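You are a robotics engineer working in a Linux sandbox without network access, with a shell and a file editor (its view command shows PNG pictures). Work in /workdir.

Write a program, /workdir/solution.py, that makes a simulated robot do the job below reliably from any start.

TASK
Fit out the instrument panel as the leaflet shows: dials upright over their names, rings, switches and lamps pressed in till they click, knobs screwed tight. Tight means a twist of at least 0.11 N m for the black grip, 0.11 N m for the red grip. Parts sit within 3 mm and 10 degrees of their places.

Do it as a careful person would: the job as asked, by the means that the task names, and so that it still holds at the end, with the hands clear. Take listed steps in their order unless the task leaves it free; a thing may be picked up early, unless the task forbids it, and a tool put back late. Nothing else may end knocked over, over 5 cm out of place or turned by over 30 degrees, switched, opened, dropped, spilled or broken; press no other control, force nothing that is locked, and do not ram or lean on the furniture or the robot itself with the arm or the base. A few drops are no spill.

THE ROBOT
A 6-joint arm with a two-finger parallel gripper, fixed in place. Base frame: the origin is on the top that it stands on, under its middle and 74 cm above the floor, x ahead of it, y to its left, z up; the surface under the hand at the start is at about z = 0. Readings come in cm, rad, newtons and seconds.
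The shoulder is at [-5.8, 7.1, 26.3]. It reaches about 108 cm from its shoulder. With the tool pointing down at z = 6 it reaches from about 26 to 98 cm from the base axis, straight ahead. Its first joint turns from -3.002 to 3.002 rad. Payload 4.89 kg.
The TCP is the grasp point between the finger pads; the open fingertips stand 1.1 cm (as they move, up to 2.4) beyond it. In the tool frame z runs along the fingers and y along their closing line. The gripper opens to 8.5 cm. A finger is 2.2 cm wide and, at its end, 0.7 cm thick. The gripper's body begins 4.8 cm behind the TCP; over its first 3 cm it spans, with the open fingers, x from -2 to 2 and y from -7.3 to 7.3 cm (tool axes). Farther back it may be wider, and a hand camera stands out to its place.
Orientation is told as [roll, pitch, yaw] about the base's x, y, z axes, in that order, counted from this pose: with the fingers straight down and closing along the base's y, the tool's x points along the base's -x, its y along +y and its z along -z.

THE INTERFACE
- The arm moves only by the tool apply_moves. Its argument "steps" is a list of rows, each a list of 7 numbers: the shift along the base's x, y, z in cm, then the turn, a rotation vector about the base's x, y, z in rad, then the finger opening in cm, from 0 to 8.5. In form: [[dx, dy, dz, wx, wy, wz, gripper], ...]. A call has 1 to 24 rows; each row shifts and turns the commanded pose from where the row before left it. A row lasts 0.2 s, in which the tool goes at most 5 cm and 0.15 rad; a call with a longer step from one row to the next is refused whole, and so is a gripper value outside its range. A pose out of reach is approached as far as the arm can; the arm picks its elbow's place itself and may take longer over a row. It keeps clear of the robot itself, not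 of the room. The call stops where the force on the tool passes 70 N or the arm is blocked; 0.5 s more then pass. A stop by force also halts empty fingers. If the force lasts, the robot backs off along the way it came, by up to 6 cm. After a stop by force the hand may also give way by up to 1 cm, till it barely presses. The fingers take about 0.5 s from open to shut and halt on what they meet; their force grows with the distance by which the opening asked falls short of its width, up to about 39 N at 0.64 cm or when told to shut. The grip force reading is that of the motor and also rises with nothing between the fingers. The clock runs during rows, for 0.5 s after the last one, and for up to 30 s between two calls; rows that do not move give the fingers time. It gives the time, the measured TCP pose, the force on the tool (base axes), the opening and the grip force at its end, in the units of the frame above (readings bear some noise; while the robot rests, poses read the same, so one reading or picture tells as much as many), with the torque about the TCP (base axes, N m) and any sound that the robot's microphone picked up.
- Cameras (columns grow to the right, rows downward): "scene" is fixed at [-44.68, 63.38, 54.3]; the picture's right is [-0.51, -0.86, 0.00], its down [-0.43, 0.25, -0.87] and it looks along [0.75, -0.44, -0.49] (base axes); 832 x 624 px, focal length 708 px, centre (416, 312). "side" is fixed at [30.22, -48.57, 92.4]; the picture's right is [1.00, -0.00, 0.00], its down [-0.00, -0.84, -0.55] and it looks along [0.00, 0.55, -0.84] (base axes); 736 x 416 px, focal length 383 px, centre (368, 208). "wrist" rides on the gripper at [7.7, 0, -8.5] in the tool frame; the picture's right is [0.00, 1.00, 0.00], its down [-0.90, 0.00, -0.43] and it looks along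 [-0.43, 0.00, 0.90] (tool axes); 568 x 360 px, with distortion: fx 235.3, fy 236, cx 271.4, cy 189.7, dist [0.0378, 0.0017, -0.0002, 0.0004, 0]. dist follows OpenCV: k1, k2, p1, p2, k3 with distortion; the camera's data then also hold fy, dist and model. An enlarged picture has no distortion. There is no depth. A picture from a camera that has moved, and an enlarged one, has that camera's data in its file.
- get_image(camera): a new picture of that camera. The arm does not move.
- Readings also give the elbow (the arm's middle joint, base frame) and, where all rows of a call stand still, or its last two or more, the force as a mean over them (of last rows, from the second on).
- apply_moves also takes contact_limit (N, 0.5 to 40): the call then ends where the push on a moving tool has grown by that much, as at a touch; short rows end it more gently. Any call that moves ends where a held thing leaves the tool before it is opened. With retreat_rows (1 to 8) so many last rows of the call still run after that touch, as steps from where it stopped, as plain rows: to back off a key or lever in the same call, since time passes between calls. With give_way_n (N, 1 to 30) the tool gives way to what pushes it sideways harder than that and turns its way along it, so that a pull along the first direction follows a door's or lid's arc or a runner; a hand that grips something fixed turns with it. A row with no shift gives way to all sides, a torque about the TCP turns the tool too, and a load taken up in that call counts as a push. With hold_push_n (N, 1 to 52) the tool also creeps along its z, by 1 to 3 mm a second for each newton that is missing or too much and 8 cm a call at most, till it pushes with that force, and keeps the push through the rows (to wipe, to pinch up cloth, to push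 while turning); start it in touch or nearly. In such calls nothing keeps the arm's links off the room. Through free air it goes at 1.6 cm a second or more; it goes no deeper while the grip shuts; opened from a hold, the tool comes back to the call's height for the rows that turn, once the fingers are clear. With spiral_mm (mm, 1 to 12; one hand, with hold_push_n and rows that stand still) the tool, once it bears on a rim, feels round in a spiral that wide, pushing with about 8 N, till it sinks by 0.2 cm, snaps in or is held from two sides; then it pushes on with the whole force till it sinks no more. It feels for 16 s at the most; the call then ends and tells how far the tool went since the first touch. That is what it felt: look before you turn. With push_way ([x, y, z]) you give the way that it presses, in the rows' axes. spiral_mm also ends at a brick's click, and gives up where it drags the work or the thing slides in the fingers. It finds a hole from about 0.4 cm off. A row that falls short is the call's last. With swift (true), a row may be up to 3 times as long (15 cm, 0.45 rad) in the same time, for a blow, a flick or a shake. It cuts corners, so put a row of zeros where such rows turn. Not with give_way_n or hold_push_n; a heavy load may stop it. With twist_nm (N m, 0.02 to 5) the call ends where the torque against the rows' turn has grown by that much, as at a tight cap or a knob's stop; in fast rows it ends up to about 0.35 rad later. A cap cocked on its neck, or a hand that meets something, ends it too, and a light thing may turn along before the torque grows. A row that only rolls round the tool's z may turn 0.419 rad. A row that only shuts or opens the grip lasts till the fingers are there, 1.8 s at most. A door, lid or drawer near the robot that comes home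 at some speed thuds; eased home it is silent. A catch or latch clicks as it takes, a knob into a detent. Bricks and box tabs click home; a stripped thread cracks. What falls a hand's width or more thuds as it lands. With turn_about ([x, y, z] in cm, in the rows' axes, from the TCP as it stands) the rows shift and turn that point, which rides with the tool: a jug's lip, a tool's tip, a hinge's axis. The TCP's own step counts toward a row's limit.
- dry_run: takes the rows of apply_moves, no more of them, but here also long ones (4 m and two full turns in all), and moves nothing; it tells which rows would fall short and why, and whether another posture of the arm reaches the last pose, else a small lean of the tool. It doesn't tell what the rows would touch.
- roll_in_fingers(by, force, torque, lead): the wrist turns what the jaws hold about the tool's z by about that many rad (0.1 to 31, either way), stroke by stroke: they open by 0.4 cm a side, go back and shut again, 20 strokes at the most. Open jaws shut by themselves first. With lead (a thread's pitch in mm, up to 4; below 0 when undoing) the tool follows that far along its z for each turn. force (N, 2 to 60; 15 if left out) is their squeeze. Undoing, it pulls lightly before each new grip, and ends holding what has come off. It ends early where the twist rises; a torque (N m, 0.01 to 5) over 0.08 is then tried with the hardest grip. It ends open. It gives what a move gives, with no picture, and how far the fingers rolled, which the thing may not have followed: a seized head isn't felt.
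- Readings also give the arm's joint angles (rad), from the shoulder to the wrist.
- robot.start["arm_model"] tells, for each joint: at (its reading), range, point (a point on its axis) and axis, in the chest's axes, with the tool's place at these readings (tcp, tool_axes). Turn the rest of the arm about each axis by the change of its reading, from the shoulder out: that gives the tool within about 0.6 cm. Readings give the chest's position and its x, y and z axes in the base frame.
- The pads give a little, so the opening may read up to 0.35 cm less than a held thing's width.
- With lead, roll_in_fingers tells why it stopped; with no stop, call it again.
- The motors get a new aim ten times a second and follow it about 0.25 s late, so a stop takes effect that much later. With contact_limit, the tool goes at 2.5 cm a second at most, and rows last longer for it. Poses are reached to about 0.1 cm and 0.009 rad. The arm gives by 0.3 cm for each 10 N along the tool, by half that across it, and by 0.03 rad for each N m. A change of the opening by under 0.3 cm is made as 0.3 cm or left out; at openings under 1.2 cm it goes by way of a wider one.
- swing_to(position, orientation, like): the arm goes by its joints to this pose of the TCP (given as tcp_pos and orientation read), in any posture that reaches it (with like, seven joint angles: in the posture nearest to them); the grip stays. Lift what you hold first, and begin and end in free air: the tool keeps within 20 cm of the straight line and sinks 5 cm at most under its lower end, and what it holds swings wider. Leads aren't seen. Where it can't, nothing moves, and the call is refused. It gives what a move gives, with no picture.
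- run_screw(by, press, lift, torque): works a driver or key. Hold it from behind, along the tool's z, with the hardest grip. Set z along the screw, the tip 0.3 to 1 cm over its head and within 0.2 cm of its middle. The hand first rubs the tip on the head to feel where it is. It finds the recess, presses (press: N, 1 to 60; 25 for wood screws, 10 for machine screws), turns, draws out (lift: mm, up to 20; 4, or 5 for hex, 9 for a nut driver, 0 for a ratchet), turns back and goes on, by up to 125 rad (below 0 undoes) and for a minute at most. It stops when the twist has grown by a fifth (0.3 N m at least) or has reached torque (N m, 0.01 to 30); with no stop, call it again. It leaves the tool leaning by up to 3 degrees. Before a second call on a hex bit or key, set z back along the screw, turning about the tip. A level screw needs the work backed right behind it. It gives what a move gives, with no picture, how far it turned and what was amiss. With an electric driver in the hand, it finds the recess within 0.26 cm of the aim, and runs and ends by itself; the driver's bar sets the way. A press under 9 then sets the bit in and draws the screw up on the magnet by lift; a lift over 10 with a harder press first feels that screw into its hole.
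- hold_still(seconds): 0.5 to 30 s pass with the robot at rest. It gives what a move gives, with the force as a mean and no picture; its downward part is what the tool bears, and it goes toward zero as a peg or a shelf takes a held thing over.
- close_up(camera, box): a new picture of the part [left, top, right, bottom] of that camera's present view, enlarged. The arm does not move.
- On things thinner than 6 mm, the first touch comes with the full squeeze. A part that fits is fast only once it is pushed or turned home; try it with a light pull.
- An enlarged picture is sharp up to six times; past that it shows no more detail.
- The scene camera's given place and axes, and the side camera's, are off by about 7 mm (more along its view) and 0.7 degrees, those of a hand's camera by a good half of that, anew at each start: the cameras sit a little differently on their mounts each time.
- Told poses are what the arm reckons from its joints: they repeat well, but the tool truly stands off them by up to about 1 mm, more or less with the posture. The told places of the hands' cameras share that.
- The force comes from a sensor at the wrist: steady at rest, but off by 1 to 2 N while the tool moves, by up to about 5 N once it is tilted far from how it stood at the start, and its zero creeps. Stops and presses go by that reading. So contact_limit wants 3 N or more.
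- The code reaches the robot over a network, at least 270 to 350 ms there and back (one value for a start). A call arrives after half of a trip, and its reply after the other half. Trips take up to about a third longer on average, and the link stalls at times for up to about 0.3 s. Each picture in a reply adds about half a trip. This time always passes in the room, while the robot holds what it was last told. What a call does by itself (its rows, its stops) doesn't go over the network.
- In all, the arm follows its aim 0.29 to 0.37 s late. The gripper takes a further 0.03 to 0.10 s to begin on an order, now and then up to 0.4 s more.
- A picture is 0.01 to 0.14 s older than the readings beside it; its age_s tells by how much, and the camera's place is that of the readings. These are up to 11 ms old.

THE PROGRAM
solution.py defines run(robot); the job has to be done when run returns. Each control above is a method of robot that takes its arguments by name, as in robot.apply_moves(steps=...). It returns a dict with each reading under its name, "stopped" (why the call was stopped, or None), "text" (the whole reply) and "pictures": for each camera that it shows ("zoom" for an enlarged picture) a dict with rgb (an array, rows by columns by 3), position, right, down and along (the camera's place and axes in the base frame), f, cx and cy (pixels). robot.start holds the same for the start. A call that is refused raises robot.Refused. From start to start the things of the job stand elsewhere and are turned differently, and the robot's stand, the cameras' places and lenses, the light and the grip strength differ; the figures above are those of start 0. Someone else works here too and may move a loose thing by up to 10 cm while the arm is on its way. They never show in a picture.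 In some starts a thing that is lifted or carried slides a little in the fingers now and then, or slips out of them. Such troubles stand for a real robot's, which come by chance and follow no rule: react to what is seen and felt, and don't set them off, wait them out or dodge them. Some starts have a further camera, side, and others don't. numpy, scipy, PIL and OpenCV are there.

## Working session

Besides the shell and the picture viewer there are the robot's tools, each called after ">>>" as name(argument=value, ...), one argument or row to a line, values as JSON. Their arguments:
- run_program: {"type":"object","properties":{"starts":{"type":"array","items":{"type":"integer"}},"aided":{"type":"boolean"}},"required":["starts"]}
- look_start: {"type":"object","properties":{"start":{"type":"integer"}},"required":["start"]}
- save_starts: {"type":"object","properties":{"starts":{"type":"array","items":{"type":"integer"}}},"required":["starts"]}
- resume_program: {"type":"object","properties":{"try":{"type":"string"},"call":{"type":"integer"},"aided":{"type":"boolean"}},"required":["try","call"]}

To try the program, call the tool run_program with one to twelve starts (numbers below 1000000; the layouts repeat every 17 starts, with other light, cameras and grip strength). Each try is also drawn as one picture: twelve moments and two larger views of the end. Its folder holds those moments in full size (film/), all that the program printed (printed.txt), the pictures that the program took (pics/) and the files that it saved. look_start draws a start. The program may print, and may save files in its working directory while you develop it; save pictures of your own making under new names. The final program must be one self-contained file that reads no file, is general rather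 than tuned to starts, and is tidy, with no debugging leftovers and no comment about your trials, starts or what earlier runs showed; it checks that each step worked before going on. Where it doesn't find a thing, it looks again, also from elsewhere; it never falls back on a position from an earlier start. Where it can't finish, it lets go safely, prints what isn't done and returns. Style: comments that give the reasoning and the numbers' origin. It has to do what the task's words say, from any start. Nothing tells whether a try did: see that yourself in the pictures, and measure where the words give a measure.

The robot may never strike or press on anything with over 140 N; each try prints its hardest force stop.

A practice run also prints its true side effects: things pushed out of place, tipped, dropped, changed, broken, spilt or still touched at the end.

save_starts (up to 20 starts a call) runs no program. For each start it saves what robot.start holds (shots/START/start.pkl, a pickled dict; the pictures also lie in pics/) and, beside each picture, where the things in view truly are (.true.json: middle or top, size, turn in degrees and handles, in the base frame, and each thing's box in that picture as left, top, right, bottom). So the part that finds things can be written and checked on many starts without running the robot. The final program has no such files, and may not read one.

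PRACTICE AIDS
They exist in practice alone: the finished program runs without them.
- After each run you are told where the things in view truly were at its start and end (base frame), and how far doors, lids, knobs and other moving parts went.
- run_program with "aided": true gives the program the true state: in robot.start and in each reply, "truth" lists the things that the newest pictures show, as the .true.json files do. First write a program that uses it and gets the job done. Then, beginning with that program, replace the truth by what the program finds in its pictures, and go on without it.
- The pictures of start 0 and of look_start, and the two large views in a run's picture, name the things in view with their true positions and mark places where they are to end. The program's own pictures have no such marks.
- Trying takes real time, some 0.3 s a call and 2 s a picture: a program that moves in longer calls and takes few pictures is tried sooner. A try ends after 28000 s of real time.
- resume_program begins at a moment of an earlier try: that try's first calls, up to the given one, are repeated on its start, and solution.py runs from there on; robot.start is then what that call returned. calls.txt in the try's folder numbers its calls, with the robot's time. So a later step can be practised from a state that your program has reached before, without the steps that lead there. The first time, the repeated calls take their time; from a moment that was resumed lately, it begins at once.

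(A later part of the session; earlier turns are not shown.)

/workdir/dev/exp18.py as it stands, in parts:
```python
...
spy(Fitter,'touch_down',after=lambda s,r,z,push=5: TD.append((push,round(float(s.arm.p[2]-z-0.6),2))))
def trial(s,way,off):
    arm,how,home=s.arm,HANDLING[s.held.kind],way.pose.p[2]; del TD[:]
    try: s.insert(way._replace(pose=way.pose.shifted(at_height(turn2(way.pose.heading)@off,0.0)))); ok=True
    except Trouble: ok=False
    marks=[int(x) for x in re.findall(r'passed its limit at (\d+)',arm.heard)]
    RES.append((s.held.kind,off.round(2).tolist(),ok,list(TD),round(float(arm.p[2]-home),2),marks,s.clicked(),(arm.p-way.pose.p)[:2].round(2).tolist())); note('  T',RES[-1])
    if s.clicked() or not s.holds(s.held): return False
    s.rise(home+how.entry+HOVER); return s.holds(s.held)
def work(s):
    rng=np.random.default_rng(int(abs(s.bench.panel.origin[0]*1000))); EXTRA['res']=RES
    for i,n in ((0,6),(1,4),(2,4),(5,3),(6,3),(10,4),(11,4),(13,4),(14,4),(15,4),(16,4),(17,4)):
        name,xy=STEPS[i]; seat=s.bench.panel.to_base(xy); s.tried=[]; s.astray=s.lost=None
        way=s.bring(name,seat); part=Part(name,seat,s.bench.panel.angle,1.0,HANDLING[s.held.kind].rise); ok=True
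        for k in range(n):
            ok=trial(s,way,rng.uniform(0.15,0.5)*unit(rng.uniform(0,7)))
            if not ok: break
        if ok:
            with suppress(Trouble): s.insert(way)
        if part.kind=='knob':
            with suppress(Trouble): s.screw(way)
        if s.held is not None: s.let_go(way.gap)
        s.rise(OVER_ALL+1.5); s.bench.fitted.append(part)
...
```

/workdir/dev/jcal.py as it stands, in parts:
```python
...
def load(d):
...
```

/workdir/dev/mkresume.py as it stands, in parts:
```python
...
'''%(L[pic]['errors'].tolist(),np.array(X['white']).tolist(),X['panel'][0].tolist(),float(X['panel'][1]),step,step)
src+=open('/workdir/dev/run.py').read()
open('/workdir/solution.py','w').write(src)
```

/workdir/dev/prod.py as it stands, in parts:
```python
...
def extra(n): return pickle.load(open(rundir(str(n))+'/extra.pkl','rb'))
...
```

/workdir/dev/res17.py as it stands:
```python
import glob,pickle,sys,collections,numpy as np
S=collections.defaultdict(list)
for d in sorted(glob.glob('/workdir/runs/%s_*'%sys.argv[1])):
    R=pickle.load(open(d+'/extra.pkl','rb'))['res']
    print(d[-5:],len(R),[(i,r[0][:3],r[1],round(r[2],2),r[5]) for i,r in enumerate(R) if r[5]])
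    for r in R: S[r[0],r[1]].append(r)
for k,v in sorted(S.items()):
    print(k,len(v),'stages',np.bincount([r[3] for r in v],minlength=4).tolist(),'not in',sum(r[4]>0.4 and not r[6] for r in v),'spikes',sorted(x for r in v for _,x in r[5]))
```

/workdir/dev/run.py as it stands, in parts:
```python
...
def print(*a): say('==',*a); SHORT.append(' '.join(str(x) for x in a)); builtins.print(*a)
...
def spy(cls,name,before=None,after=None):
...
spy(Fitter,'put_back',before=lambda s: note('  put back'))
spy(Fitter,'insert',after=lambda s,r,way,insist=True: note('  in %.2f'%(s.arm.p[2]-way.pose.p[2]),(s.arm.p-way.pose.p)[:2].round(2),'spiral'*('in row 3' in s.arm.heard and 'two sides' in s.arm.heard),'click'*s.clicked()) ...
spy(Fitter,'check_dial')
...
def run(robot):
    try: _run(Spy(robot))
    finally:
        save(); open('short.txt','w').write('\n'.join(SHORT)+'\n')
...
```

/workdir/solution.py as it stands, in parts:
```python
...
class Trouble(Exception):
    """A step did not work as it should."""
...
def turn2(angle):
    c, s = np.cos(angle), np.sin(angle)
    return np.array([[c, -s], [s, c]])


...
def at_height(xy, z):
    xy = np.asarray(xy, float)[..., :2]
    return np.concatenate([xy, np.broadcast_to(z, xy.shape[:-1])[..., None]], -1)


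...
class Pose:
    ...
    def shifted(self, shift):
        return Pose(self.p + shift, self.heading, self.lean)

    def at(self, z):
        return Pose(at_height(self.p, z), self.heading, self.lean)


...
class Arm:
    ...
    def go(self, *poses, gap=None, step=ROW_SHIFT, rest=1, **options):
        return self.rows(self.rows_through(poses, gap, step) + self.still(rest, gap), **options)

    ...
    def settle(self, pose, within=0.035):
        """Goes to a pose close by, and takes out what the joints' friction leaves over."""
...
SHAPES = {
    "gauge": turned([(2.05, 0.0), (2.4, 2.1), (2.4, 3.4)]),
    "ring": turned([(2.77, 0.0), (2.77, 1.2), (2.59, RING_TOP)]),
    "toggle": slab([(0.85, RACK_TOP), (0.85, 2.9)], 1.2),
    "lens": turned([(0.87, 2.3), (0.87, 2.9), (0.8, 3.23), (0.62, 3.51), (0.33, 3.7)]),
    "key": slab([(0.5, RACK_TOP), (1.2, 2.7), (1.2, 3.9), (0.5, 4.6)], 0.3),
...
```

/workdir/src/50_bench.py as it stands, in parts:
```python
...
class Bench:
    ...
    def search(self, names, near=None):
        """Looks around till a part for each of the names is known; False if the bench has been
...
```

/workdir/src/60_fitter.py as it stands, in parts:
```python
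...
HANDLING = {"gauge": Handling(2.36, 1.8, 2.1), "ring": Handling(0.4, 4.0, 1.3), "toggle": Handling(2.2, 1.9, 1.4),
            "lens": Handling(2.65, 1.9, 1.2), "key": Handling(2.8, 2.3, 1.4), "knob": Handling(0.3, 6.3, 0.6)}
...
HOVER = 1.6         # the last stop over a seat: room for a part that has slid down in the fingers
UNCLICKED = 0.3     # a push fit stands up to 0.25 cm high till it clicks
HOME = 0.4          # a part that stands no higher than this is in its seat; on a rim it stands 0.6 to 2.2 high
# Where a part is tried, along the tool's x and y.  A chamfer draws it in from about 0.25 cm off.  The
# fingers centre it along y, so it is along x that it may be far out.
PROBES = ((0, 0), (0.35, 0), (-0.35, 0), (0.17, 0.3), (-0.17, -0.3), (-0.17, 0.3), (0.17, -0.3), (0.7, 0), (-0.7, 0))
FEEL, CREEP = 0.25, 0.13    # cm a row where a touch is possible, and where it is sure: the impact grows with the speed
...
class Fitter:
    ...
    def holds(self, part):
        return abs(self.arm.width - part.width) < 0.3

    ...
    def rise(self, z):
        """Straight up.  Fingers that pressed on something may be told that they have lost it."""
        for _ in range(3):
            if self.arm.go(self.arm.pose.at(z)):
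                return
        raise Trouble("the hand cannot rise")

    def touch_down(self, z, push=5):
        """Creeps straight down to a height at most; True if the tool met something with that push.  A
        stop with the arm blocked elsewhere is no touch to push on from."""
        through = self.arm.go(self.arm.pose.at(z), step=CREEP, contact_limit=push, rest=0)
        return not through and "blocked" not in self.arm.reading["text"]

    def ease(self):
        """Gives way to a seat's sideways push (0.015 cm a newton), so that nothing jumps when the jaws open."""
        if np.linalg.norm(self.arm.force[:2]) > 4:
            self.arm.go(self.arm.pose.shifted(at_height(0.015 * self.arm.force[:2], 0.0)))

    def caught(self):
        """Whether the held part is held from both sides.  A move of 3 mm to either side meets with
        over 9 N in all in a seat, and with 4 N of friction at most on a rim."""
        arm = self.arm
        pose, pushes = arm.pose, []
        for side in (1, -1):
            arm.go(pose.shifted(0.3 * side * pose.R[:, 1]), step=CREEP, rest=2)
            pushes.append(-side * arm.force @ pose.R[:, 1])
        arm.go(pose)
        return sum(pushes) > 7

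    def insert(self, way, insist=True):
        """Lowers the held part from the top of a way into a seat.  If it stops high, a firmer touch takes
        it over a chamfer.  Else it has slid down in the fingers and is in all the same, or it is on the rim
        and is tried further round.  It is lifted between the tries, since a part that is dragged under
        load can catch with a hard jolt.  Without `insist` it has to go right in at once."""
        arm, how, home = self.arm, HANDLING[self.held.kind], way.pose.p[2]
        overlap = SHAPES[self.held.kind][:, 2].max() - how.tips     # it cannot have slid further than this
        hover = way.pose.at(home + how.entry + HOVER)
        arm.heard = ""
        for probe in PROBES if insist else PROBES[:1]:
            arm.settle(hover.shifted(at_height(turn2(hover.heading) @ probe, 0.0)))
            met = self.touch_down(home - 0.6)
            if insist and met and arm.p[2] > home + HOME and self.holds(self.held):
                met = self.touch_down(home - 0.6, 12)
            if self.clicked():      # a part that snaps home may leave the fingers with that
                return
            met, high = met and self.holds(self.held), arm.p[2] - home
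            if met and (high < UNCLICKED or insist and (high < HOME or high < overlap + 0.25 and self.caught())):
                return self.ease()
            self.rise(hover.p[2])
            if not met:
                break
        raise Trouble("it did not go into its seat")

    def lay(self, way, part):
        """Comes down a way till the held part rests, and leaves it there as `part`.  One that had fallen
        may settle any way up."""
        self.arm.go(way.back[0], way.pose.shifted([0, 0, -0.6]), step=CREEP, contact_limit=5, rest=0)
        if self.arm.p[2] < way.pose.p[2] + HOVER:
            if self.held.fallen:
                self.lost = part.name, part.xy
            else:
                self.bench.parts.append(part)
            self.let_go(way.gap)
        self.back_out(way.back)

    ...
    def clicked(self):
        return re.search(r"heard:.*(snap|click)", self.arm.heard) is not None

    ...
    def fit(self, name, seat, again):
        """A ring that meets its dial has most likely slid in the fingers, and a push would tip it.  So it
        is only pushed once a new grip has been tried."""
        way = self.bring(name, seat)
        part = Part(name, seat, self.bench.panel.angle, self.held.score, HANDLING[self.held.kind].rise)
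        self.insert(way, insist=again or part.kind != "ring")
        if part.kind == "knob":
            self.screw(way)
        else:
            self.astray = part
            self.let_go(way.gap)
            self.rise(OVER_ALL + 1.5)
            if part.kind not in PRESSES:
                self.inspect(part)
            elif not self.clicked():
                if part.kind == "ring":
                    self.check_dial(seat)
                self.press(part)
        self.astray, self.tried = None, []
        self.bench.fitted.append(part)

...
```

```bash
cd /workdir && grep -h "T ('key" runs/054_*/short.txt | cut -c1-200 | head -22; grep -h "T ('knob" runs/054_*/short.txt | sed 's/(12, [-0-9.]*)//g; s/(5, //g; s/), ,//g' | cut -c1-150 | head -44; grep -B4 "passed its limit" runs/051_*/trace.txt | cut -c1-200
```

```text
  T ('key', [0.26, -0.08], True, [(5, 1.48), (12, 1.48), (5, 1.5), (12, 1.5), (5, 1.48), (12, 1.48)], 1.47, [], False, [0.09, -0.09])
  T ('key', [0.47, -0.03], True, [(5, 1.49), (12, 1.49), (5, 1.48), (12, 1.48), (5, -0.01)], -0.01, [], False, [0.06, 0.05])
  T ('key', [0.15, -0.41], True, [(5, 1.48), (12, 1.48)], 1.46, [], False, [0.14, 0.18])
  T ('key', [-0.06, -0.17], True, [(5, 1.5), (12, 1.5)], 1.47, [], False, [0.14, -0.05])
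  T ('key', [0.03, -0.24], True, [(5, 1.46), (12, 1.46), (5, 1.48), (12, 1.51), (5, 1.52), (12, 1.5), (5, 1.45), (12, 1.44), (5, 1.45), (12, 1.44), (5, 1.42), (12, -0.12)], -0.12, [], False, [-0.07, 0
  T ('key', [0.33, 0.27], True, [(5, 1.37), (12, 1.37), (5, 1.42), (12, 1.38), (5, 1.36), (12, 1.37), (5, 1.34), (12, 1.34), (5, -0.17)], -0.17, [], False, [0.08, -0.04])
  T ('key', [-0.15, -0.29], True, [(5, 1.27), (12, 1.27), (5, 1.26), (12, 1.27), (5, 1.54), (12, 1.54), (5, 0.04)], 0.04, [], False, [0.01, -0.03])
  T ('key', [0.35, 0.13], True, [(5, 1.51), (12, 1.51), (5, 1.53), (12, 1.51), (5, 0.02)], 0.02, [], False, [0.06, 0.09])
  T ('key', [-0.28, 0.05], True, [(5, 1.27), (12, -0.01)], -0.01, [], False, [-0.04, -0.14])
  T ('key', [-0.13, -0.47], True, [(5, 1.49), (12, 1.49), (5, 1.49), (12, 1.49), (5, 1.48), (12, 1.48), (5, 1.48), (12, 1.48)], 1.45, [], False, [0.09, 0.08])
  T ('key', [0.35, -0.26], True, [(5, 1.51), (12, 1.51), (5, 1.5), (12, 1.5), (5, 1.49), (12, 1.49)], 1.44, [], False, [0.08, 0.05])
  T ('key', [-0.27, -0.13], True, [(5, 1.51), (12, 1.51)], 1.46, [], False, [0.1, -0.27])
  T ('key', [0.05, -0.23], True, [(5, 1.47), (12, 1.47)], 1.45, [], False, [0.09, -0.02])
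  T ('key', [0.43, -0.22], True, [(5, 1.5), (12, 1.5), (5, 1.48), (12, 1.48), (5, 1.48), (12, 1.48)], 1.41, [], False, [0.1, -0.09])
  T ('key', [0.17, -0.01], True, [(5, 1.26), (12, -0.01)], -0.01, [], False, [0.0, 0.01])
  T ('key', [-0.35, 0.19], False, [(5, 1.5), (12, 1.5), (5, 1.49), (12, 1.49), (5, 1.51), (12, 1.51), (5, 1.52), (12, 1.52), (5, 1.49), (12, 1.49), (5, 1.49), (12, 1.49), (5, 1.48), (12, 1.48), (5, 1.
  T ('key', [0.13, 0.28], True, [(5, 1.5), (12, 1.5), (5, 1.51), (12, 1.51), (5, 1.48), (12, 1.48), (5, 1.5), (12, 1.5), (5, -0.0)], 0.0, [], False, [0.02, -0.02])
  T ('key', [0.23, 0.07], True, [(5, 1.5), (12, 1.5), (5, 1.49), (12, 1.49), (5, -0.02)], -0.02, [], False, [-0.02, -0.1])
  T ('key', [0.1, 0.39], False, [(5, 1.5), (12, 1.5), (5, 1.5), (12, 1.5), (5, 1.49), (12, 1.49), (5, 1.51), (12, 1.51), (5, 1.49), (12, 1.49), (5, 1.48), (12, 1.48), (5, 1.49), (12, 1.49), (5, 1.49),
  T ('key', [0.43, 0.02], True, [(5, 1.51), (12, 1.51), (5, 1.5), (12, 1.5), (5, -0.03)], -0.03, [], False, [-0.05, 0.08])
  T ('knob', [-0.39, 0.02], True, [0.57 0.13)], 0.13, [], False, [0.01, -0.03])
  T ('knob', [0.15, -0.02], False, [0.56 0.56 0.56 0.56 0.56 0.56 0.55 0.53 0.55), ], 2.2, [], False, [0.46, 0.36])
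  T ('knob', [-0.04, 0.15], True, [0.53 0.54 0.16)], 0.16, [], False, [0.45, 0.17])
  T ('knob', [0.33, 0.05], True, [0.17)], 0.17, [], False, [-0.18, -0.22])
  T ('knob', [0.06, 0.4], True, [0.16)], 0.16, [], False, [0.28, -0.33])
  T ('knob', [0.35, 0.29], False, [0.61 0.61 0.61 0.6 0.6 0.6 0.6 0.58 0.62), ], 2.22, [], False, [0.07, -0.49])
  T ('knob', [0.17, 0.45], False, [0.62 0.6 0.63 0.59 0.6 0.59 0.61 0.55 0.64), ], 2.2, [], False, [0.08, -0.68])
  T ('knob', [0.29, 0.08], True, [0.58 0.57 0.53), ], 0.13, [], False, [-0.05, -0.01])
  T ('knob', [-0.16, -0.38], True, [1.07 1.07 1.06 0.95), ], 0.57, [], False, [-0.01, -0.02])
  T ('knob', [-0.08, 0.13], True, [0.6 0.61 0.59 0.61 0.6 0.6 0.55), ], 0.11, [], False, [-0.02, -0.07])
  T ('knob', [0.38, 0.08], False, [0.63 0.61 0.62 0.62 0.6 0.61 0.59 0.6 0.61), ], 2.21, [], False, [-0.04, -0.29])
  T ('knob', [0.08, -0.22], False, [0.6 0.58 0.6 0.59 0.6 0.59 0.6 0.58 0.61), ], 2.16, [], False, [0.32, -0.51])
  T ('knob', [-0.17, 0.07], False, [0.59 0.59 0.59 0.57 0.58 0.57 0.57 0.57 0.59), ], 2.18, [], False, [0.16, -0.84])
  T ('knob', [0.03, -0.28], False, [0.59 0.58 0.59 0.58 0.59 0.57 0.58 0.58 0.56), ], 2.21, [], False, [0.42, -0.63])
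  T ('knob', [0.18, 0.12], False, [0.59 0.6 0.59 0.61 0.59 0.58 0.58 0.58 0.59), ], 2.17, [], False, [-0.27, -0.5])
  T ('knob', [-0.18, 0.26], True, [0.59 0.59 0.58 0.58 0.59 0.59 0.48), ], 0.16, [], False, [0.01, -0.0])
  T ('knob', [-0.22, -0.08], False, [1.02 1.02 1.02 1.01 1.0 1.02 1.02 1.02 0.99), ], 2.22, [], False, [-0.21, -0.87])
  T ('knob', [0.1, 0.17], True, [1.03 1.09 0.96 1.03 0.87), ], 0.49, [], False, [0.02, -0.01])
  T ('knob', [-0.25, 0.12], True, [0.6 0.58 0.59 0.58 0.59 0.59 0.53), ], 0.1, [], False, [-0.06, -0.02])
  T ('knob', [-0.36, -0.34], False, [0.76 0.76 0.77 0.74 0.76 0.75 0.74 0.74 0.74), ], 2.17, [], False, [-1.11, 0.27])
  T ('knob', [-0.17, -0.28], True, [0.73 0.74 0.73 0.69), ], 0.39, [], False, [-0.01, 0.01])
  T ('knob', [0.13, -0.47], True, [0.68 0.68 0.7 0.7 0.68 0.29)], 0.29, [], False, [-0.08, -0.08])
  T ('knob', [-0.32, 0.21], False, [0.6 0.61 0.6 0.6 0.59 0.59 0.59 0.58 0.59), ], 2.18, [], False, [-1.14, 0.23])
  T ('knob', [-0.06, 0.31], True, [0.57 0.6 0.58 0.58 0.15)], 0.15, [], False, [-0.06, -0.04])
  T ('knob', [0.04, 0.15], True, [0.88 0.87 0.9 0.89 0.42), ], 0.41, [], False, [-0.13, -0.04])
  T ('knob', [0.2, -0.35], False, [1.1 1.11 1.1 1.08 1.09 1.09 1.09 1.06 1.13), ], 2.15, [], False, [-0.5, -0.37])
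  T ('knob', [0.18, -0.24], True, [0.59 0.58 0.58 0.58 0.58 0.14)], 0.14, [], False, [-0.01, -0.03])
  T ('knob', [0.31, 0.23], True, [0.92 0.94 0.48), ], 0.51, [], False, [0.01, -0.04])
  T ('knob', [0.06, 0.41], False, [0.98 0.96 0.97 0.96 0.98 0.97 0.97 0.97 0.97), ], 2.18, [], False, [0.12, -0.78])
  T ('knob', [-0.47, -0.07], True, [0.96 0.86), ], 0.84, [], False, [0.1, -0.03])
  T ('knob', [0.39, 0.31], False, [0.59 0.6 0.62 0.59 0.58 0.58 0.56 0.5 0.57), ], 2.21, [], False, [-0.39, 0.04])
  T ('knob', [-0.21, -0.01], True, [0.49 0.15)], 0.15, [], False, [0.01, 0.03])
  T ('knob', [-0.0, -0.5], True, [0.46 0.46 0.49 0.43 0.45 0.42), ], 0.39, [], False, [0.07, -0.3])
  T ('knob', [0.41, 0.09], True, [0.38)], 0.38, [], False, [0.19, 0.35])
  T ('knob', [-0.08, 0.26], False, [0.55 0.57 0.57 0.58 0.56 0.56 0.55 0.56 0.56), ], 2.19, [], False, [-0.69, -0.56])
  T ('knob', [-0.41, 0.24], False, [0.55 0.54 0.56 0.58 0.56 0.55 0.56 0.56 0.54), ], 2.23, [], False, [-0.81, -0.81])
  T ('knob', [-0.24, 0.27], True, [0.51 0.56 0.48 0.55 0.5 0.51 0.15)], 0.15, [], False, [-0.03, 0.01])
  T ('knob', [-0.19, -0.03], False, [0.51 0.58 0.5 0.54 0.51 0.53 0.56 0.6 0.46), ], 2.2, [], False, [-0.51, -0.77])
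  T ('knob', [0.16, -0.43], True, [0.62 0.6 0.6 0.61 0.61 0.55), ], 0.13, [], False, [-0.02, -0.09])
  T ('knob', [-0.28, -0.35], True, [1.04 1.03 1.05 0.58), ], 0.57, [], False, [-0.01, -0.05])
  T ('knob', [-0.42, -0.15], False, [1.17 1.17 1.16 1.16 1.16 1.17 1.15 1.17 1.13), ], 2.24, [], False, [-0.15, -1.08])
  T ('knob', [-0.25, -0.2], False, [1.15 1.16 1.12 1.16 1.15 1.13 1.15 1.18 1.13), ], 2.22, [], False, [-0.09, -1.03])
runs/051_start11025/trace.txt-#82 apply g/touch_down t 155.9 p [21.12, 26.35, 6.75] o [0.0, 0.005, 1.189] F [0.6, -0.7, -0.3] T [0.04, 0.11, 0.02] gap 4.77 33.7 {'contact_limit': 5}
runs/051_start11025/trace.txt-    >> stopped in row 24: the force on the tool changed by as much as was asked
runs/051_start11025/trace.txt-==   shove from z 6.75
runs/051_start11025/trace.txt-#83 apply g/insert t 158.3 p [21.08, 26.34, 6.16] o [0.002, 0.002, 1.19] F [0.0, -4.64, 4.91] T [0.08, 0.06, 0.0] gap 4.77 33.6 {'hold_push_n': 10, 'push_way': [0, 0, -1]
runs/051_start11025/trace.txt:    >> stopped in row 5: the force on the tool passed its limit at 118 N (the readings are from after the stop); the commanded pose is now the measured one
--
runs/051_start11025/trace.txt-#542 apply g/insert t 1024.0 p [27.43, 19.79, 8.15] o [0.002, 0.002, 1.305] F [-1.16, -1.14, 9.66] T [0.04, 0.17, 0.01] gap 1.68 38.5 {'hold_push_n': 10, 'push_way': [0, 
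runs/051_start11025/trace.txt-==   spiral from z 8.15
runs/051_start11025/trace.txt-#543 apply g/insert t 1028.6 p [27.44, 20.06, 7.98] o [0.0, 0.002, 1.305] F [-0.27, -0.62, 8.26] T [0.01, 0.14, -0.03] gap 1.68 39.0 {'hold_push_n': 10, 'push_way': [0, 0
runs/051_start11025/trace.txt-    >> the tool went since the first touch: [-0.02, 0.22, -0.2]
runs/051_start11025/trace.txt:    >> stopped in row 5: the force on the tool passed its limit at 110 N (the readings are from after the stop); the commanded pose is now the measured one
--
runs/051_start11032/trace.txt-==   shove from z 7.74
runs/051_start11032/trace.txt-#73 apply g/insert t 134.2 p [21.17, 26.36, 6.93] o [-0.002, 0.005, 1.543] F [2.12, -4.72, 1.46] T [-0.05, -0.02, 0.0] gap 4.77 32.4 {'hold_push_n': 10, 'push_way': [0, 0
runs/051_start11032/trace.txt-==   spiral from z 6.93
runs/051_start11032/trace.txt-#74 apply g/insert t 137.5 p [21.21, 26.36, 6.17] o [-0.002, 0.005, 1.545] F [1.87, -5.74, 2.76] T [0.06, 0.1, -0.01] gap 4.77 32.4 {'hold_push_n': 10, 'push_way': [0, 0,
runs/051_start11032/trace.txt:    >> stopped in row 5: the force on the tool passed its limit at 70 N (the readings are from after the stop); the commanded pose is now the measured one
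```

```bash
cd /workdir && python3 dev/res17.py 052 | tail -7 | cut -c1-400; python3 - <<'E'
import glob,re,collections
S=collections.defaultdict(lambda:[0,[]])
for f in sorted(glob.glob('/workdir/runs/0[2-5]*/trace.txt')):
    if '/052_' in f or '/054_' in f: continue
    L=open(f).read().split('\n'); kind=None
    for i,l in enumerate(L):
        m=re.match(r'== (\w+ )?(gauge|ring|toggle|lens|knob|key) ',l)
        if m: kind=m.group(2)
        if l.startswith('#') and 'push_way' in l:
            k=(kind,'spiral' if 'spiral_mm' in l else 'shove'); S[k][0]+=1
            for j in range(i+1,min(i+4,len(L))):
                if L[j].startswith('#'): break
                m=re.search(r'passed its limit at (\d+)',L[j])
                if m: S[k][1].append((f.split('/')[-2],int(m.group(1))))
for k,v in sorted(S.items(),key=str): print(k,v)
E
```

```text
11032 48 [(0, 'gau', 0, 0.28, [('spiral', 87)]), (2, 'gau', 0, 0.15, [('spiral', 79)]), (3, 'gau', 1, 0.4, [('spiral', 75)]), (7, 'gau', 1, 0.43, [('spiral', 121)]), (8, 'gau', 0, 0.18, [('spiral', 70)]), (39, 'len', 0, 0.41, [('spiral', 119)]), (41, 'len', 0, 0.37, [('spiral', 106)])]
('gauge', 0) 144 stages [12, 1, 131, 0] not in 10 spikes [70, 70, 72, 74, 76, 79, 87, 94, 128, 133]
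('gauge', 1) 144 stages [17, 65, 51, 11] not in 9 spikes [70, 70, 70, 75, 87, 121, 126]
('lens', 0) 37 stages [4, 10, 23, 0] not in 8 spikes [70, 70, 75, 82, 84, 106, 119, 132, 144]
('lens', 1) 36 stages [2, 8, 22, 4] not in 3 spikes [70, 71, 72, 85, 111]
('toggle', 0) 16 stages [1, 0, 15, 0] not in 0 spikes [70, 70, 151]
('toggle', 1) 16 stages [2, 6, 8, 0] not in 0 spikes [116, 133]
('gauge', 'shove') [67, [('051_start11025', 118)]]
('gauge', 'spiral') [61, [('051_start11032', 70)]]
('key', 'shove') [19, []]
('key', 'spiral') [18, []]
('knob', 'shove') [41, []]
('knob', 'spiral') [15, []]
('lens', 'shove') [24, []]
('lens', 'spiral') [17, [('051_start11025', 110)]]
('ring', 'shove') [25, []]
('ring', 'spiral') [22, [('032_start6005', 164)]]
('toggle', 'shove') [34, []]
('toggle', 'spiral') [20, [('037_start0', 83)]]
```

```bash
cd /workdir && python3 - <<'E'
import glob,pickle
for d in sorted(glob.glob('/workdir/runs/052_*')):
    R=pickle.load(open(d+'/extra.pkl','rb'))['res']
    print(d[-5:],[(r[0][:3],r[3],round(r[4],2),r[5][0][1],r[6]) for r in R if r[5]])
E
grep -h -B3 "passed its limit" runs/052_*/trace.txt | grep "went since" | sed 's/.*touch: //' | tr '\n' ' '
```

```text
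11017 []
11019 []
11022 [('gau', 2, 0.13, 133, False)]
11023 [('gau', 2, -0.09, 128, False), ('gau', 2, -0.02, 70, False), ('gau', 2, 0.07, 72, False), ('tog', 2, 0.1, 133, False), ('tog', 2, -0.01, 70, False), ('tog', 2, 0.15, 151, False), ('tog', 2, 0.19, 116, False), ('tog', 2, -0.03, 70, False)]
11025 [('gau', 2, 0.17, 70, False), ('len', 2, 1.24, 75, False), ('len', 3, 0.31, 85, False), ('len', 2, 0.35, 82, False)]
11028 [('gau', 2, 0.03, 87, False), ('gau', 2, 0.08, 70, False), ('gau', 2, 0.06, 74, False), ('gau', 2, 0.08, 126, False), ('gau', 2, 0.31, 76, False), ('len', 3, 0.93, 72, False), ('len', 2, 1.06, 84, False), ('len', 2, 1.04, 132, False), ('len', 3, 0.85, 111, False), ('len', 2, 1.04, 70, False), ('len', 2, 1.22, 70, False), ('len', 3, 0.91, 71, False)]
11031 [('gau', 2, 0.01, 70, False), ('gau', 2, 0.07, 94, False)]
11032 [('gau', 2, -0.01, 87, False), ('gau', 2, -0.01, 79, False), ('gau', 2, -0.02, 75, False), ('gau', 2, -0.08, 121, False), ('gau', 2, -0.07, 70, False), ('len', 2, 1.21, 119, False), ('len', 2, 1.16, 106, False)]
[0.4, -0.19, -1.93] [-0.1, -0.04, 0.02] [-0.41, -0.01, -2.13] [-0.12, -0.13, -0.01] [-0.3, 0.08, -1.32] [-0.14, 0.22, -1.33] [-0.07, 0.12, -0.84] [0.21, 0.16, -1.18] [0.19, 0.06, -1.33] [-0.17, 0.01, -0.6] [0.04, 0.38, -0.02] [0.03, 0.27, -0.49] [-0.17, 0.14, -0.7] [0.17, 0.26, -0.66] [0.4, -0.07, -2.14] [0.05, -0.18, 0.02] [0.0, -0.18, 0.04] [-0.21, -0.17, -1.78] [0.21, -0.26, -1.94] [-0.15, -0.1, -0.13] [0.05, -0.12, 0.6] [0.04, 0.34, 0.14] [-0.07, -0.03, 0.01] [0.17, 0.03, -0.01] [0.24, 0.33, -0.14] [0.06, 0.21, -0.05] [0.11, -0.13, -1.42] [-0.14, -0.08, -0.01] [0.18, 0.06, -0.04] [-0.04, -0.19, 0.01] [-0.28, -0.06, -2.13] [-0.16, -0.42, -2.11] [-0.01, -0.02, 0.02] [0.19, 0.1, -0.16] [0.2, 0.18, 0.04] 
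```

```bash
cd /workdir && python3 - <<'E'
import glob,re,collections,numpy as np
S=collections.defaultdict(list)
for f in sorted(glob.glob('/workdir/runs/0[34]*/short.txt')):
    kind=None
    for l in open(f):
        m=re.match(r'(\w+ )?(gauge|ring|toggle|lens|knob|key) ',l)
        if m: kind=m.group(2)
        m=re.match(r'  in ([-\d.]+)',l)
        if m: S[kind].append(float(m.group(1)))
for k,v in S.items():
    v=np.array(v); print(k,len(v),np.percentile(v,[1,10,50,90,97]).round(2),np.histogram(v,[-9,-.3,0,.1,.2,.25,.3,.35,.4,.6,1,9])[0])
E
```

```text
gauge 380 [-0.05 -0.02  0.01  0.09  0.31] [  0 102 240  23   3   0   0   3   3   6   0]
ring 352 [-0.02  0.1   0.13  0.16  0.23] [  0   8  11 319   4   2   2   2   2   1   1]
toggle 174 [-0.02  0.05  0.13  0.21  0.37] [  0   7  23 125   4   4   4   6   0   1   0]
lens 113 [0.01 0.07 0.13 0.19 0.33] [ 0  0 16 86  4  1  3  2  1  0  0]
knob 116 [0.06 0.1  0.13 0.18 0.24] [  0   1   7 100   5   1   2   0   0   0   0]
key 58 [-0.05 -0.03  0.01  0.21  0.54] [ 0 15 35  1  2  1  1  0  1  1  1]
```

```bash
cd /workdir && python3 - <<'E'
p='src/60_fitter.py'
s=open(p).read()
a=s.index('    def caught(self):'); b=s.index('    def lay(self, way, part):')
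new='''    def caught(self):
        """Slides the held part 3 mm to either side under a push of 3 N, and tells whether it is held from
        both.  That meets with over 9 N in all in a seat, and with 4 N of friction at most on a rim."""
        arm = self.arm
        pose, pushes = arm.pose.shifted([0, 0, -0.1]), []
        for side in (1, -1):
            arm.go(pose, pose.shifted(0.3 * side * pose.R[:, 1]), step=CREEP, rest=2)
            pushes.append(-side * arm.force @ pose.R[:, 1])
        arm.go(pose, step=CREEP)
        return sum(pushes) > 7

    def work_in(self, home):
        """Works in a part that has stopped high; True if it is in.  A firmer touch takes it over a chamfer,
        and sliding it may find a hole that has none.  If it stays high though it is held from both sides,
        it has slid down in the fingers.  All this is slow: a part that is pushed in fast strikes hard."""
        arm, kind = self.arm, self.held.kind
        for slide in (False, True):
            caught = slide and self.caught()
            if not self.touch_down(home - 0.6, 12) or not self.holds(self.held):
                return False
            if arm.p[2] < home + HOME:
                return True
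        overlap = SHAPES[kind][:, 2].max() - HANDLING[kind].tips    # it cannot have slid further than this
        return caught and arm.p[2] < home + overlap + 0.25

    def insert(self, way, probes=PROBES):
        """Lowers the held part from the top of a way into a seat, and if it stays on the rim, tries it
        further round.  A ring is only set down lightly, since a push on its edge tips it."""
        arm, home = self.arm, way.pose.p[2]
        hover = way.pose.at(home + HANDLING[self.held.kind].entry + HOVER)
        arm.heard = ""
        for probe in probes:
            arm.settle(hover.shifted(at_height(turn2(hover.heading) @ probe, 0.0)))
            met = self.touch_down(home - 0.6) and self.holds(self.held)
            inside = met and (arm.p[2] < home + HOME or self.held.kind != "ring" and self.work_in(home))
            if inside or self.clicked():    # a part that snaps home may leave the fingers with that
                return self.ease()
            self.rise(hover.p[2])
            if not met or not self.holds(self.held):
                break
        raise Trouble("it did not go into its seat")

'''
s=s[:a]+new+s[b:]
s=s.replace('''UNCLICKED = 0.3     # a push fit stands up to 0.25 cm high till it clicks
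HOME = 0.4          # a part that stands no higher than this is in its seat; on a rim it stands 0.6 to 2.2 high
# Where a part is tried, along the tool's x and y.  A chamfer draws it in from about 0.25 cm off.  The
# fingers centre it along y, so it is along x that it may be far out.
''','''HOME = 0.3          # in its seat a part stands up to 0.25 cm high till it clicks; on a rim, 0.6 to 2.2
# Where a part is tried, along the tool's x and y.  A chamfer draws it in from about 0.2 cm off.  The
# fingers centre it along y, so it is along x that it may be far out.
''')
s=s.replace('self.insert(way, insist=again or part.kind != "ring")','self.insert(way, PROBES if again or part.kind != "ring" else PROBES[:1])')
s=s.replace('''        """A ring that meets its dial has most likely slid in the fingers, and a push would tip it.  So it
        is only pushed once a new grip has been tried."""''','''        """A ring that meets its dial has most likely slid in the fingers.  So it gets a new grip before it
        is tried further round."""''')
open(p,'w').write(s)
r=open('dev/run.py').read()
r=r.replace("lambda s,r,way,insist=True:","lambda s,r,way,probes=0:")
open('dev/run.py','w').write(r)
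e=open('dev/exp18.py').read()
e=e.replace("def trial(s,way,off):","spy(Fitter,'caught',after=lambda s,r: TD.append(('c',int(r))))\ndef trial(s,way,off):")
e=e.replace("((0,6),(1,4),(2,4),(5,3),(6,3),(10,4),(11,4),(13,4),(14,4),(15,4),(16,4),(17,4))","((0,4),(1,2),(2,2),(5,3),(6,3),(10,3),(11,3),(13,3),(14,3),(15,4),(16,4),(17,5))")
open('dev/exp18.py','w').write(e)
E
cat src/*.py dev/devlog.py dev/run.py dev/exp18.py > solution.py; python3 -m py_compile solution.py
```

```text
(no output)
```

>>> run_program(
  starts=[12025,12027,12030,12034,12019,12020],
)

```text
start 12025: the program ran to its end; ended at 2693 s after 1358 calls; force stops 0; side effects: none; picture: runs/055_start12025/film.png
truly, at the start (base frame, cm): fuel gauge middle [43.3, 19.5, 1.7], turned -54.0 degrees; speed gauge middle [20.5, 19.5, 1.7], turned -141.0 degrees; horizon gauge middle [35.3, 26.7, 1.7], turned -88.0 degrees; altitude gauge middle [12.0, 36.1, 1.7], turned -64.0 degrees; engine gauge middle [24.7, 28.1, 1.7], turned -92.0 degrees; starter key middle [43.5, -32.0, 2.6], turned -90.0 degrees; bezel ring middle [16.8, -12.3, 0.8], turned -92.0 degrees; bezel ring middle [19.5, -22.3, 0.8], turned -56.0 degrees; bezel ring middle [12.6, -34.1, 0.8], turned -93.0 degrees; bezel ring middle [43.9, -17.3, 0.8], turned -99.0 degrees; bezel ring middle [35.1, -34.8, 0.8], turned -53.0 degrees; toggle middle [43.5, 36.5, 2.6], turned -90.0 degrees; toggle middle [43.5, 32.0, 2.6], turned -90.0 degrees; toggle middle [43.5, 27.5, 2.6], turned -90.0 degrees; red lens middle [43.5, -36.5, 2.4], turned -90.0 degrees; green lens middle [43.5, -27.5, 2.4], turned -90.0 degrees
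truly, at the end (base frame, cm): fuel gauge middle [33.7, 13.6, 3.5], turned -11.0 degrees; speed gauge middle [39.5, 7.8, 3.5], turned -90.0 degrees; horizon gauge middle [40.8, 0.0, 3.5], turned -91.0 degrees; altitude gauge middle [12.0, 36.1, 1.7], turned -64.0 degrees; engine gauge middle [24.7, 28.1, 1.7], turned -92.0 degrees; starter key middle [33.5, 0.0, 4.9], turned -89.0 degrees; bezel ring middle [16.8, -12.3, 0.8], turned -92.0 degrees; bezel ring middle [19.5, -22.3, 0.8], turned -56.0 degrees; bezel ring middle [12.6, -34.1, 0.8], turned -93.0 degrees; bezel ring middle [33.7, 13.7, 4.9], turned 8.0 degrees; bezel ring middle [39.5, 7.8, 4.9], turned 23.0 degrees; toggle middle [28.5, 0.0, 4.5], turned -90.0 degrees; toggle middle [43.5, 32.0, 2.6], turned -90.0 degrees; toggle middle [28.5, 4.5, 4.5], turned -90.0 degrees; red lens middle [33.5, 4.5, 4.4], turned -57.0 degrees; green lens middle [33.5, -4.5, 4.4], turned -45.0 degrees
Not fitted: fuel gauge, speed gauge, horizon gauge, altitude gauge, engine gauge, bezel ring, bezel ring, bezel ring, bezel ring, bezel ring, toggle, toggle, toggle, red lens, green lens, black knob, red knob, starter key.

start 12027: the program ran to its end; ended at 2660 s after 1284 calls; force stops 3, the hardest at 583 N; side effects: none; picture: runs/055_start12027/film.png
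truly, at the start (base frame, cm): fuel gauge middle [14.4, 34.5, 1.7], turned 2.0 degrees; speed gauge middle [4.2, 18.8, 1.7], turned -105.0 degrees; horizon gauge middle [9.0, 26.5, 1.7], turned -36.0 degrees; altitude gauge middle [-12.1, 33.2, 1.7], turned 26.0 degrees; engine gauge middle [1.3, 35.0, 1.7], turned -65.0 degrees; starter key middle [60.5, 1.0, 2.6], turned -45.0 degrees; bezel ring middle [40.2, -8.5, 0.8], turned -65.0 degrees; bezel ring middle [45.8, -15.7, 0.8], turned -10.0 degrees; bezel ring middle [55.6, -22.1, 0.8], turned -64.0 degrees; bezel ring middle [49.6, 6.5, 0.8], turned -62.0 degrees; bezel ring middle [54.6, -10.1, 0.8], turned -41.0 degrees; toggle middle [12.0, 49.5, 2.6], turned -45.0 degrees; toggle middle [15.2, 46.3, 2.6], turned -45.0 degrees; toggle middle [18.4, 43.1, 2.6], turned -45.0 degrees; red lens middle [63.6, -2.1, 2.4], turned -45.0 degrees; green lens middle [57.3, 4.2, 2.4], turned -45.0 degrees
truly, at the end (base frame, cm): fuel gauge middle [61.1, -11.0, 1.7], turned 47.0 degrees; speed gauge middle [29.6, 26.3, 3.5], turned -45.0 degrees; horizon gauge middle [35.9, 21.8, 3.5], turned -45.0 degrees; altitude gauge middle [-12.1, 33.2, 1.7], turned 26.0 degrees; engine gauge middle [1.3, 35.0, 1.7], turned -65.0 degrees; starter key middle [30.8, 16.7, 4.9], turned -45.0 degrees; bezel ring middle [40.2, -8.5, 0.8], turned -65.0 degrees; bezel ring middle [45.8, -15.7, 0.8], turned -10.0 degrees; bezel ring middle [55.6, -22.1, 0.8], turned -64.0 degrees; bezel ring middle [29.5, 26.3, 4.9], turned -17.0 degrees; bezel ring middle [21.2, 26.5, 5.8], turned 74.0 degrees; toggle middle [12.0, 49.5, 2.6], turned -45.0 degrees; toggle middle [27.2, 13.1, 4.5], turned -45.0 degrees; toggle middle [24.0,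 16.3, 4.6], turned -45.0 degrees; red lens middle [27.5, 19.9, 4.8], turned -37.0 degrees; green lens middle [34.0, 13.4, 4.4], turned 6.0 degrees
Not fitted: fuel gauge, speed gauge, horizon gauge, altitude gauge, engine gauge, bezel ring, bezel ring, bezel ring, bezel ring, bezel ring, toggle, toggle, toggle, red lens, green lens, black knob, red knob, starter key.

start 12030: the program ran to its end; ended at 2705 s after 1285 calls; force stops 1, the hardest at 70 N; side effects: none; picture: runs/055_start12030/film.png
truly, at the start (base frame, cm): fuel gauge middle [34.7, 72.8, 1.7], turned -50.0 degrees; speed gauge middle [16.9, 64.7, 1.7], turned -116.0 degrees; horizon gauge middle [36.5, 80.2, 1.7], turned -93.0 degrees; altitude gauge middle [21.8, 95.1, 1.7], turned -29.0 degrees; engine gauge middle [18.7, 78.0, 1.7], turned -92.0 degrees; starter key middle [43.5, 18.0, 2.6], turned -90.0 degrees; bezel ring middle [15.7, 32.9, 0.8], turned -57.0 degrees; bezel ring middle [25.1, 21.5, 0.8], turned -60.0 degrees; bezel ring middle [35.3, 3.1, 0.8], turned -85.0 degrees; bezel ring middle [45.1, 33.6, 0.8], turned -117.0 degrees; bezel ring middle [37.6, 24.4, 0.8], turned -83.0 degrees; toggle middle [43.5, 86.5, 2.6], turned -90.0 degrees; toggle middle [43.5, 82.0, 2.6], turned -90.0 degrees; toggle middle [43.5, 77.5, 2.6], turned -90.0 degrees; red lens middle [43.5, 13.5, 2.4], turned -90.0 degrees; green lens middle [43.5, 22.5, 2.4], turned -90.0 degrees
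truly, at the end (base frame, cm): fuel gauge middle [33.7, 63.7, 3.5], turned -83.0 degrees; speed gauge middle [39.5, 57.8, 3.5], turned -97.0 degrees; horizon gauge middle [40.7, 50.0, 3.5], turned -90.0 degrees; altitude gauge middle [21.8, 95.1, 1.7], turned -29.0 degrees; engine gauge middle [18.7, 78.0, 1.7], turned -92.0 degrees; starter key middle [33.5, 50.0, 4.9], turned -90.0 degrees; bezel ring middle [15.7, 32.9, 0.8], turned -57.0 degrees; bezel ring middle [25.1, 21.5, 0.8], turned -60.0 degrees; bezel ring middle [35.3, 3.1, 0.8], turned -85.0 degrees; bezel ring middle [33.7, 63.7, 4.9], turned -67.0 degrees; bezel ring middle [39.5, 57.8, 4.9], turned -64.0 degrees; toggle middle [43.5, 86.5, 2.6], turned -90.0 degrees; toggle middle [28.5, 50.0, 4.6], turned -90.0 degrees; toggle middle [28.5, 54.5, 4.6], turned -90.0 degrees; red lens middle [33.5, 54.5, 4.3], turned -90.0 degrees; green lens middle [33.5, 45.5, 4.4], turned -75.0 degrees
Not fitted: fuel gauge, speed gauge, horizon gauge, altitude gauge, engine gauge, bezel ring, bezel ring, bezel ring, bezel ring, bezel ring, toggle, toggle, toggle, red lens, green lens, black knob, red knob, starter key.

start 12034: the program ran to its end; ended at 2635 s after 1210 calls; force stops 14, the hardest at 110 N; side effects: none; picture: runs/055_start12034/film.png
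truly, at the start (base frame, cm): fuel gauge middle [23.7, 36.5, 1.7], turned -29.0 degrees; speed gauge middle [0.2, 20.2, 1.7], turned -108.0 degrees; horizon gauge middle [11.7, 33.3, 1.7], turned -13.0 degrees; altitude gauge middle [-6.1, 27.7, 1.7], turned -2.0 degrees; engine gauge middle [-0.2, 38.7, 1.7], turned -35.0 degrees; starter key middle [60.5, 1.0, 2.6], turned -45.0 degrees; bezel ring middle [33.8, -12.9, 0.8], turned -50.0 degrees; bezel ring middle [45.3, -16.1, 0.8], turned -53.0 degrees; bezel ring middle [56.3, -18.1, 0.8], turned -64.0 degrees; bezel ring middle [47.6, -1.1, 0.8], turned -52.0 degrees; bezel ring middle [53.6, -8.5, 0.8], turned -37.0 degrees; toggle middle [12.0, 49.5, 2.6], turned -45.0 degrees; toggle middle [15.2, 46.3, 2.6], turned -45.0 degrees; toggle middle [18.4, 43.1, 2.6], turned -45.0 degrees; red lens middle [63.6, -2.1, 2.4], turned -45.0 degrees; green lens middle [57.3, 4.2, 2.4], turned -45.0 degrees
truly, at the end (base frame, cm): fuel gauge middle [21.3, 26.5, 3.5], turned -33.0 degrees; speed gauge middle [29.6, 26.4, 3.5], turned -45.0 degrees; horizon gauge middle [35.9, 21.7, 3.5], turned -44.0 degrees; altitude gauge middle [-6.1, 27.7, 1.7], turned -2.0 degrees; engine gauge middle [-0.2, 38.7, 1.7], turned -35.0 degrees; starter key middle [30.8, 16.6, 4.9], turned -45.0 degrees; bezel ring middle [33.8, -12.9, 0.8], turned -50.0 degrees; bezel ring middle [45.3, -16.1, 0.8], turned -53.0 degrees; bezel ring middle [56.3, -18.1, 0.8], turned -64.0 degrees; bezel ring middle [21.2, 26.4, 4.9], turned 53.0 degrees; bezel ring middle [29.5, 26.4, 4.9], turned 53.0 degrees; toggle middle [12.0, 49.5, 2.6], turned -45.0 degrees; toggle middle [27.2, 13.1, 4.6], turned -44.0 degrees; toggle middle [24.0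, 16.3, 4.5], turned -45.0 degrees; red lens middle [27.6, 19.8, 4.3], turned -44.0 degrees; green lens middle [33.9, 13.4, 4.3], turned -60.0 degrees
Not fitted: fuel gauge, speed gauge, horizon gauge, altitude gauge, engine gauge, bezel ring, bezel ring, bezel ring, bezel ring, bezel ring, toggle, toggle, toggle, red lens, green lens, black knob, red knob, starter key.

start 12019: the program ran to its end; ended at 2267 s after 1097 calls; force stops 15, the hardest at 108 N; side effects: none; picture: runs/055_start12019/film.png
truly, at the start (base frame, cm): fuel gauge middle [17.8, 33.2, 1.7], turned -15.0 degrees; speed gauge middle [6.8, 28.2, 1.7], turned -63.0 degrees; horizon gauge middle [7.6, 44.9, 1.7], turned -54.0 degrees; altitude gauge middle [-6.5, 31.5, 1.7], turned 14.0 degrees; engine gauge middle [0.2, 38.3, 1.7], turned -49.0 degrees; starter key middle [60.5, 1.0, 2.6], turned -45.0 degrees; bezel ring middle [29.4, -10.7, 0.8], turned -30.0 degrees; bezel ring middle [46.8, -11.3, 0.8], turned -19.0 degrees; bezel ring middle [52.5, -21.3, 0.8], turned -76.0 degrees; bezel ring middle [47.0, 1.6, 0.8], turned -44.0 degrees; bezel ring middle [54.9, -5.8, 0.8], turned -30.0 degrees; toggle middle [12.0, 49.5, 2.6], turned -45.0 degrees; toggle middle [15.2, 46.3, 2.6], turned -45.0 degrees; toggle middle [18.4, 43.1, 2.6], turned -45.0 degrees; red lens middle [63.6, -2.1, 2.4], turned -45.0 degrees; green lens middle [57.3, 4.2, 2.4], turned -45.0 degrees
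truly, at the end (base frame, cm): fuel gauge middle [21.2, 26.4, 3.5], turned -111.0 degrees; speed gauge middle [29.5, 26.4, 3.5], turned -50.0 degrees; horizon gauge middle [35.9, 21.7, 3.5], turned -45.0 degrees; altitude gauge middle [-6.5, 31.5, 1.7], turned 14.0 degrees; engine gauge middle [0.2, 38.3, 1.7], turned -49.0 degrees; starter key middle [30.8, 16.6, 4.9], turned -45.0 degrees; bezel ring middle [29.4, -10.7, 0.8], turned -30.0 degrees; bezel ring middle [46.8, -11.3, 0.8], turned -19.0 degrees; bezel ring middle [52.5, -21.3, 0.8], turned -76.0 degrees; bezel ring middle [21.2, 26.4, 4.9], turned 64.0 degrees; bezel ring middle [29.5, 26.4, 4.9], turned -5.0 degrees; toggle middle [24.1, 16.2, 4.6], turned -45.0 degrees; toggle middle [15.2, 46.3, 2.6], turned -45.0 degrees; toggle middle [27.2, 13.1, 4.6], turned -45.0 degrees; red lens middle [27.6, 19.8, 4.4], turned -4.0 degrees; green lens middle [33.9, 13.4, 4.3], turned -15.0 degrees
Not fitted: fuel gauge, speed gauge, horizon gauge, altitude gauge, engine gauge, bezel ring, bezel ring, bezel ring, bezel ring, bezel ring, toggle, toggle, toggle, red lens, green lens, black knob, red knob, starter key.

start 12020: the program ran to its end; ended at 2296 s after 1142 calls; force stops 5, the hardest at 70 N; side effects: none; picture: runs/055_start12020/film.png
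truly, at the start (base frame, cm): fuel gauge middle [39.7, 31.5, 1.7], turned -77.0 degrees; speed gauge middle [18.2, 21.8, 1.7], turned -89.0 degrees; horizon gauge middle [34.3, 42.6, 1.7], turned -80.0 degrees; altitude gauge middle [16.7, 51.8, 1.7], turned -14.0 degrees; engine gauge middle [12.7, 38.9, 1.7], turned -82.0 degrees; starter key middle [43.5, -22.0, 2.6], turned -90.0 degrees; bezel ring middle [19.2, -3.7, 0.8], turned -75.0 degrees; bezel ring middle [22.0, -18.1, 0.8], turned -111.0 degrees; bezel ring middle [13.8, -28.8, 0.8], turned -97.0 degrees; bezel ring middle [35.2, -14.0, 0.8], turned -81.0 degrees; bezel ring middle [26.8, -27.9, 0.8], turned -81.0 degrees; toggle middle [43.5, 46.5, 2.6], turned -90.0 degrees; toggle middle [43.5, 42.0, 2.6], turned -90.0 degrees; toggle middle [43.5, 37.5, 2.6], turned -90.0 degrees; red lens middle [43.5, -26.5, 2.4], turned -90.0 degrees; green lens middle [43.5, -17.5, 2.4], turned -90.0 degrees
truly, at the end (base frame, cm): fuel gauge middle [33.7, 23.7, 3.5], turned -91.0 degrees; speed gauge middle [39.6, 17.8, 3.5], turned -90.0 degrees; horizon gauge middle [40.8, 10.0, 3.5], turned -90.0 degrees; altitude gauge middle [16.7, 51.8, 1.7], turned -14.0 degrees; engine gauge middle [12.7, 38.9, 1.7], turned -82.0 degrees; starter key middle [33.5, 9.9, 4.9], turned -90.0 degrees; bezel ring middle [19.2, -3.7, 0.8], turned -75.0 degrees; bezel ring middle [39.5, 17.8, 4.9], turned -20.0 degrees; bezel ring middle [13.8, -28.8, 0.8], turned -97.0 degrees; bezel ring middle [33.7, 23.7, 4.9], turned -32.0 degrees; bezel ring middle [22.7, -35.5, 0.8], turned -82.0 degrees; toggle middle [28.5, 14.5, 4.6], turned -90.0 degrees; toggle middle [43.5, 42.0, 2.6], turned -90.0 degrees; toggle middle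 [28.5, 10.0, 4.6], turned -89.0 degrees; red lens middle [33.5, 14.5, 4.3], turned -60.0 degrees; green lens middle [33.5, 5.5, 4.4], turned -60.0 degrees
Not fitted: fuel gauge, speed gauge, horizon gauge, altitude gauge, engine gauge, bezel ring, bezel ring, bezel ring, bezel ring, bezel ring, toggle, toggle, toggle, red lens, green lens, black knob, red knob, starter key.
```

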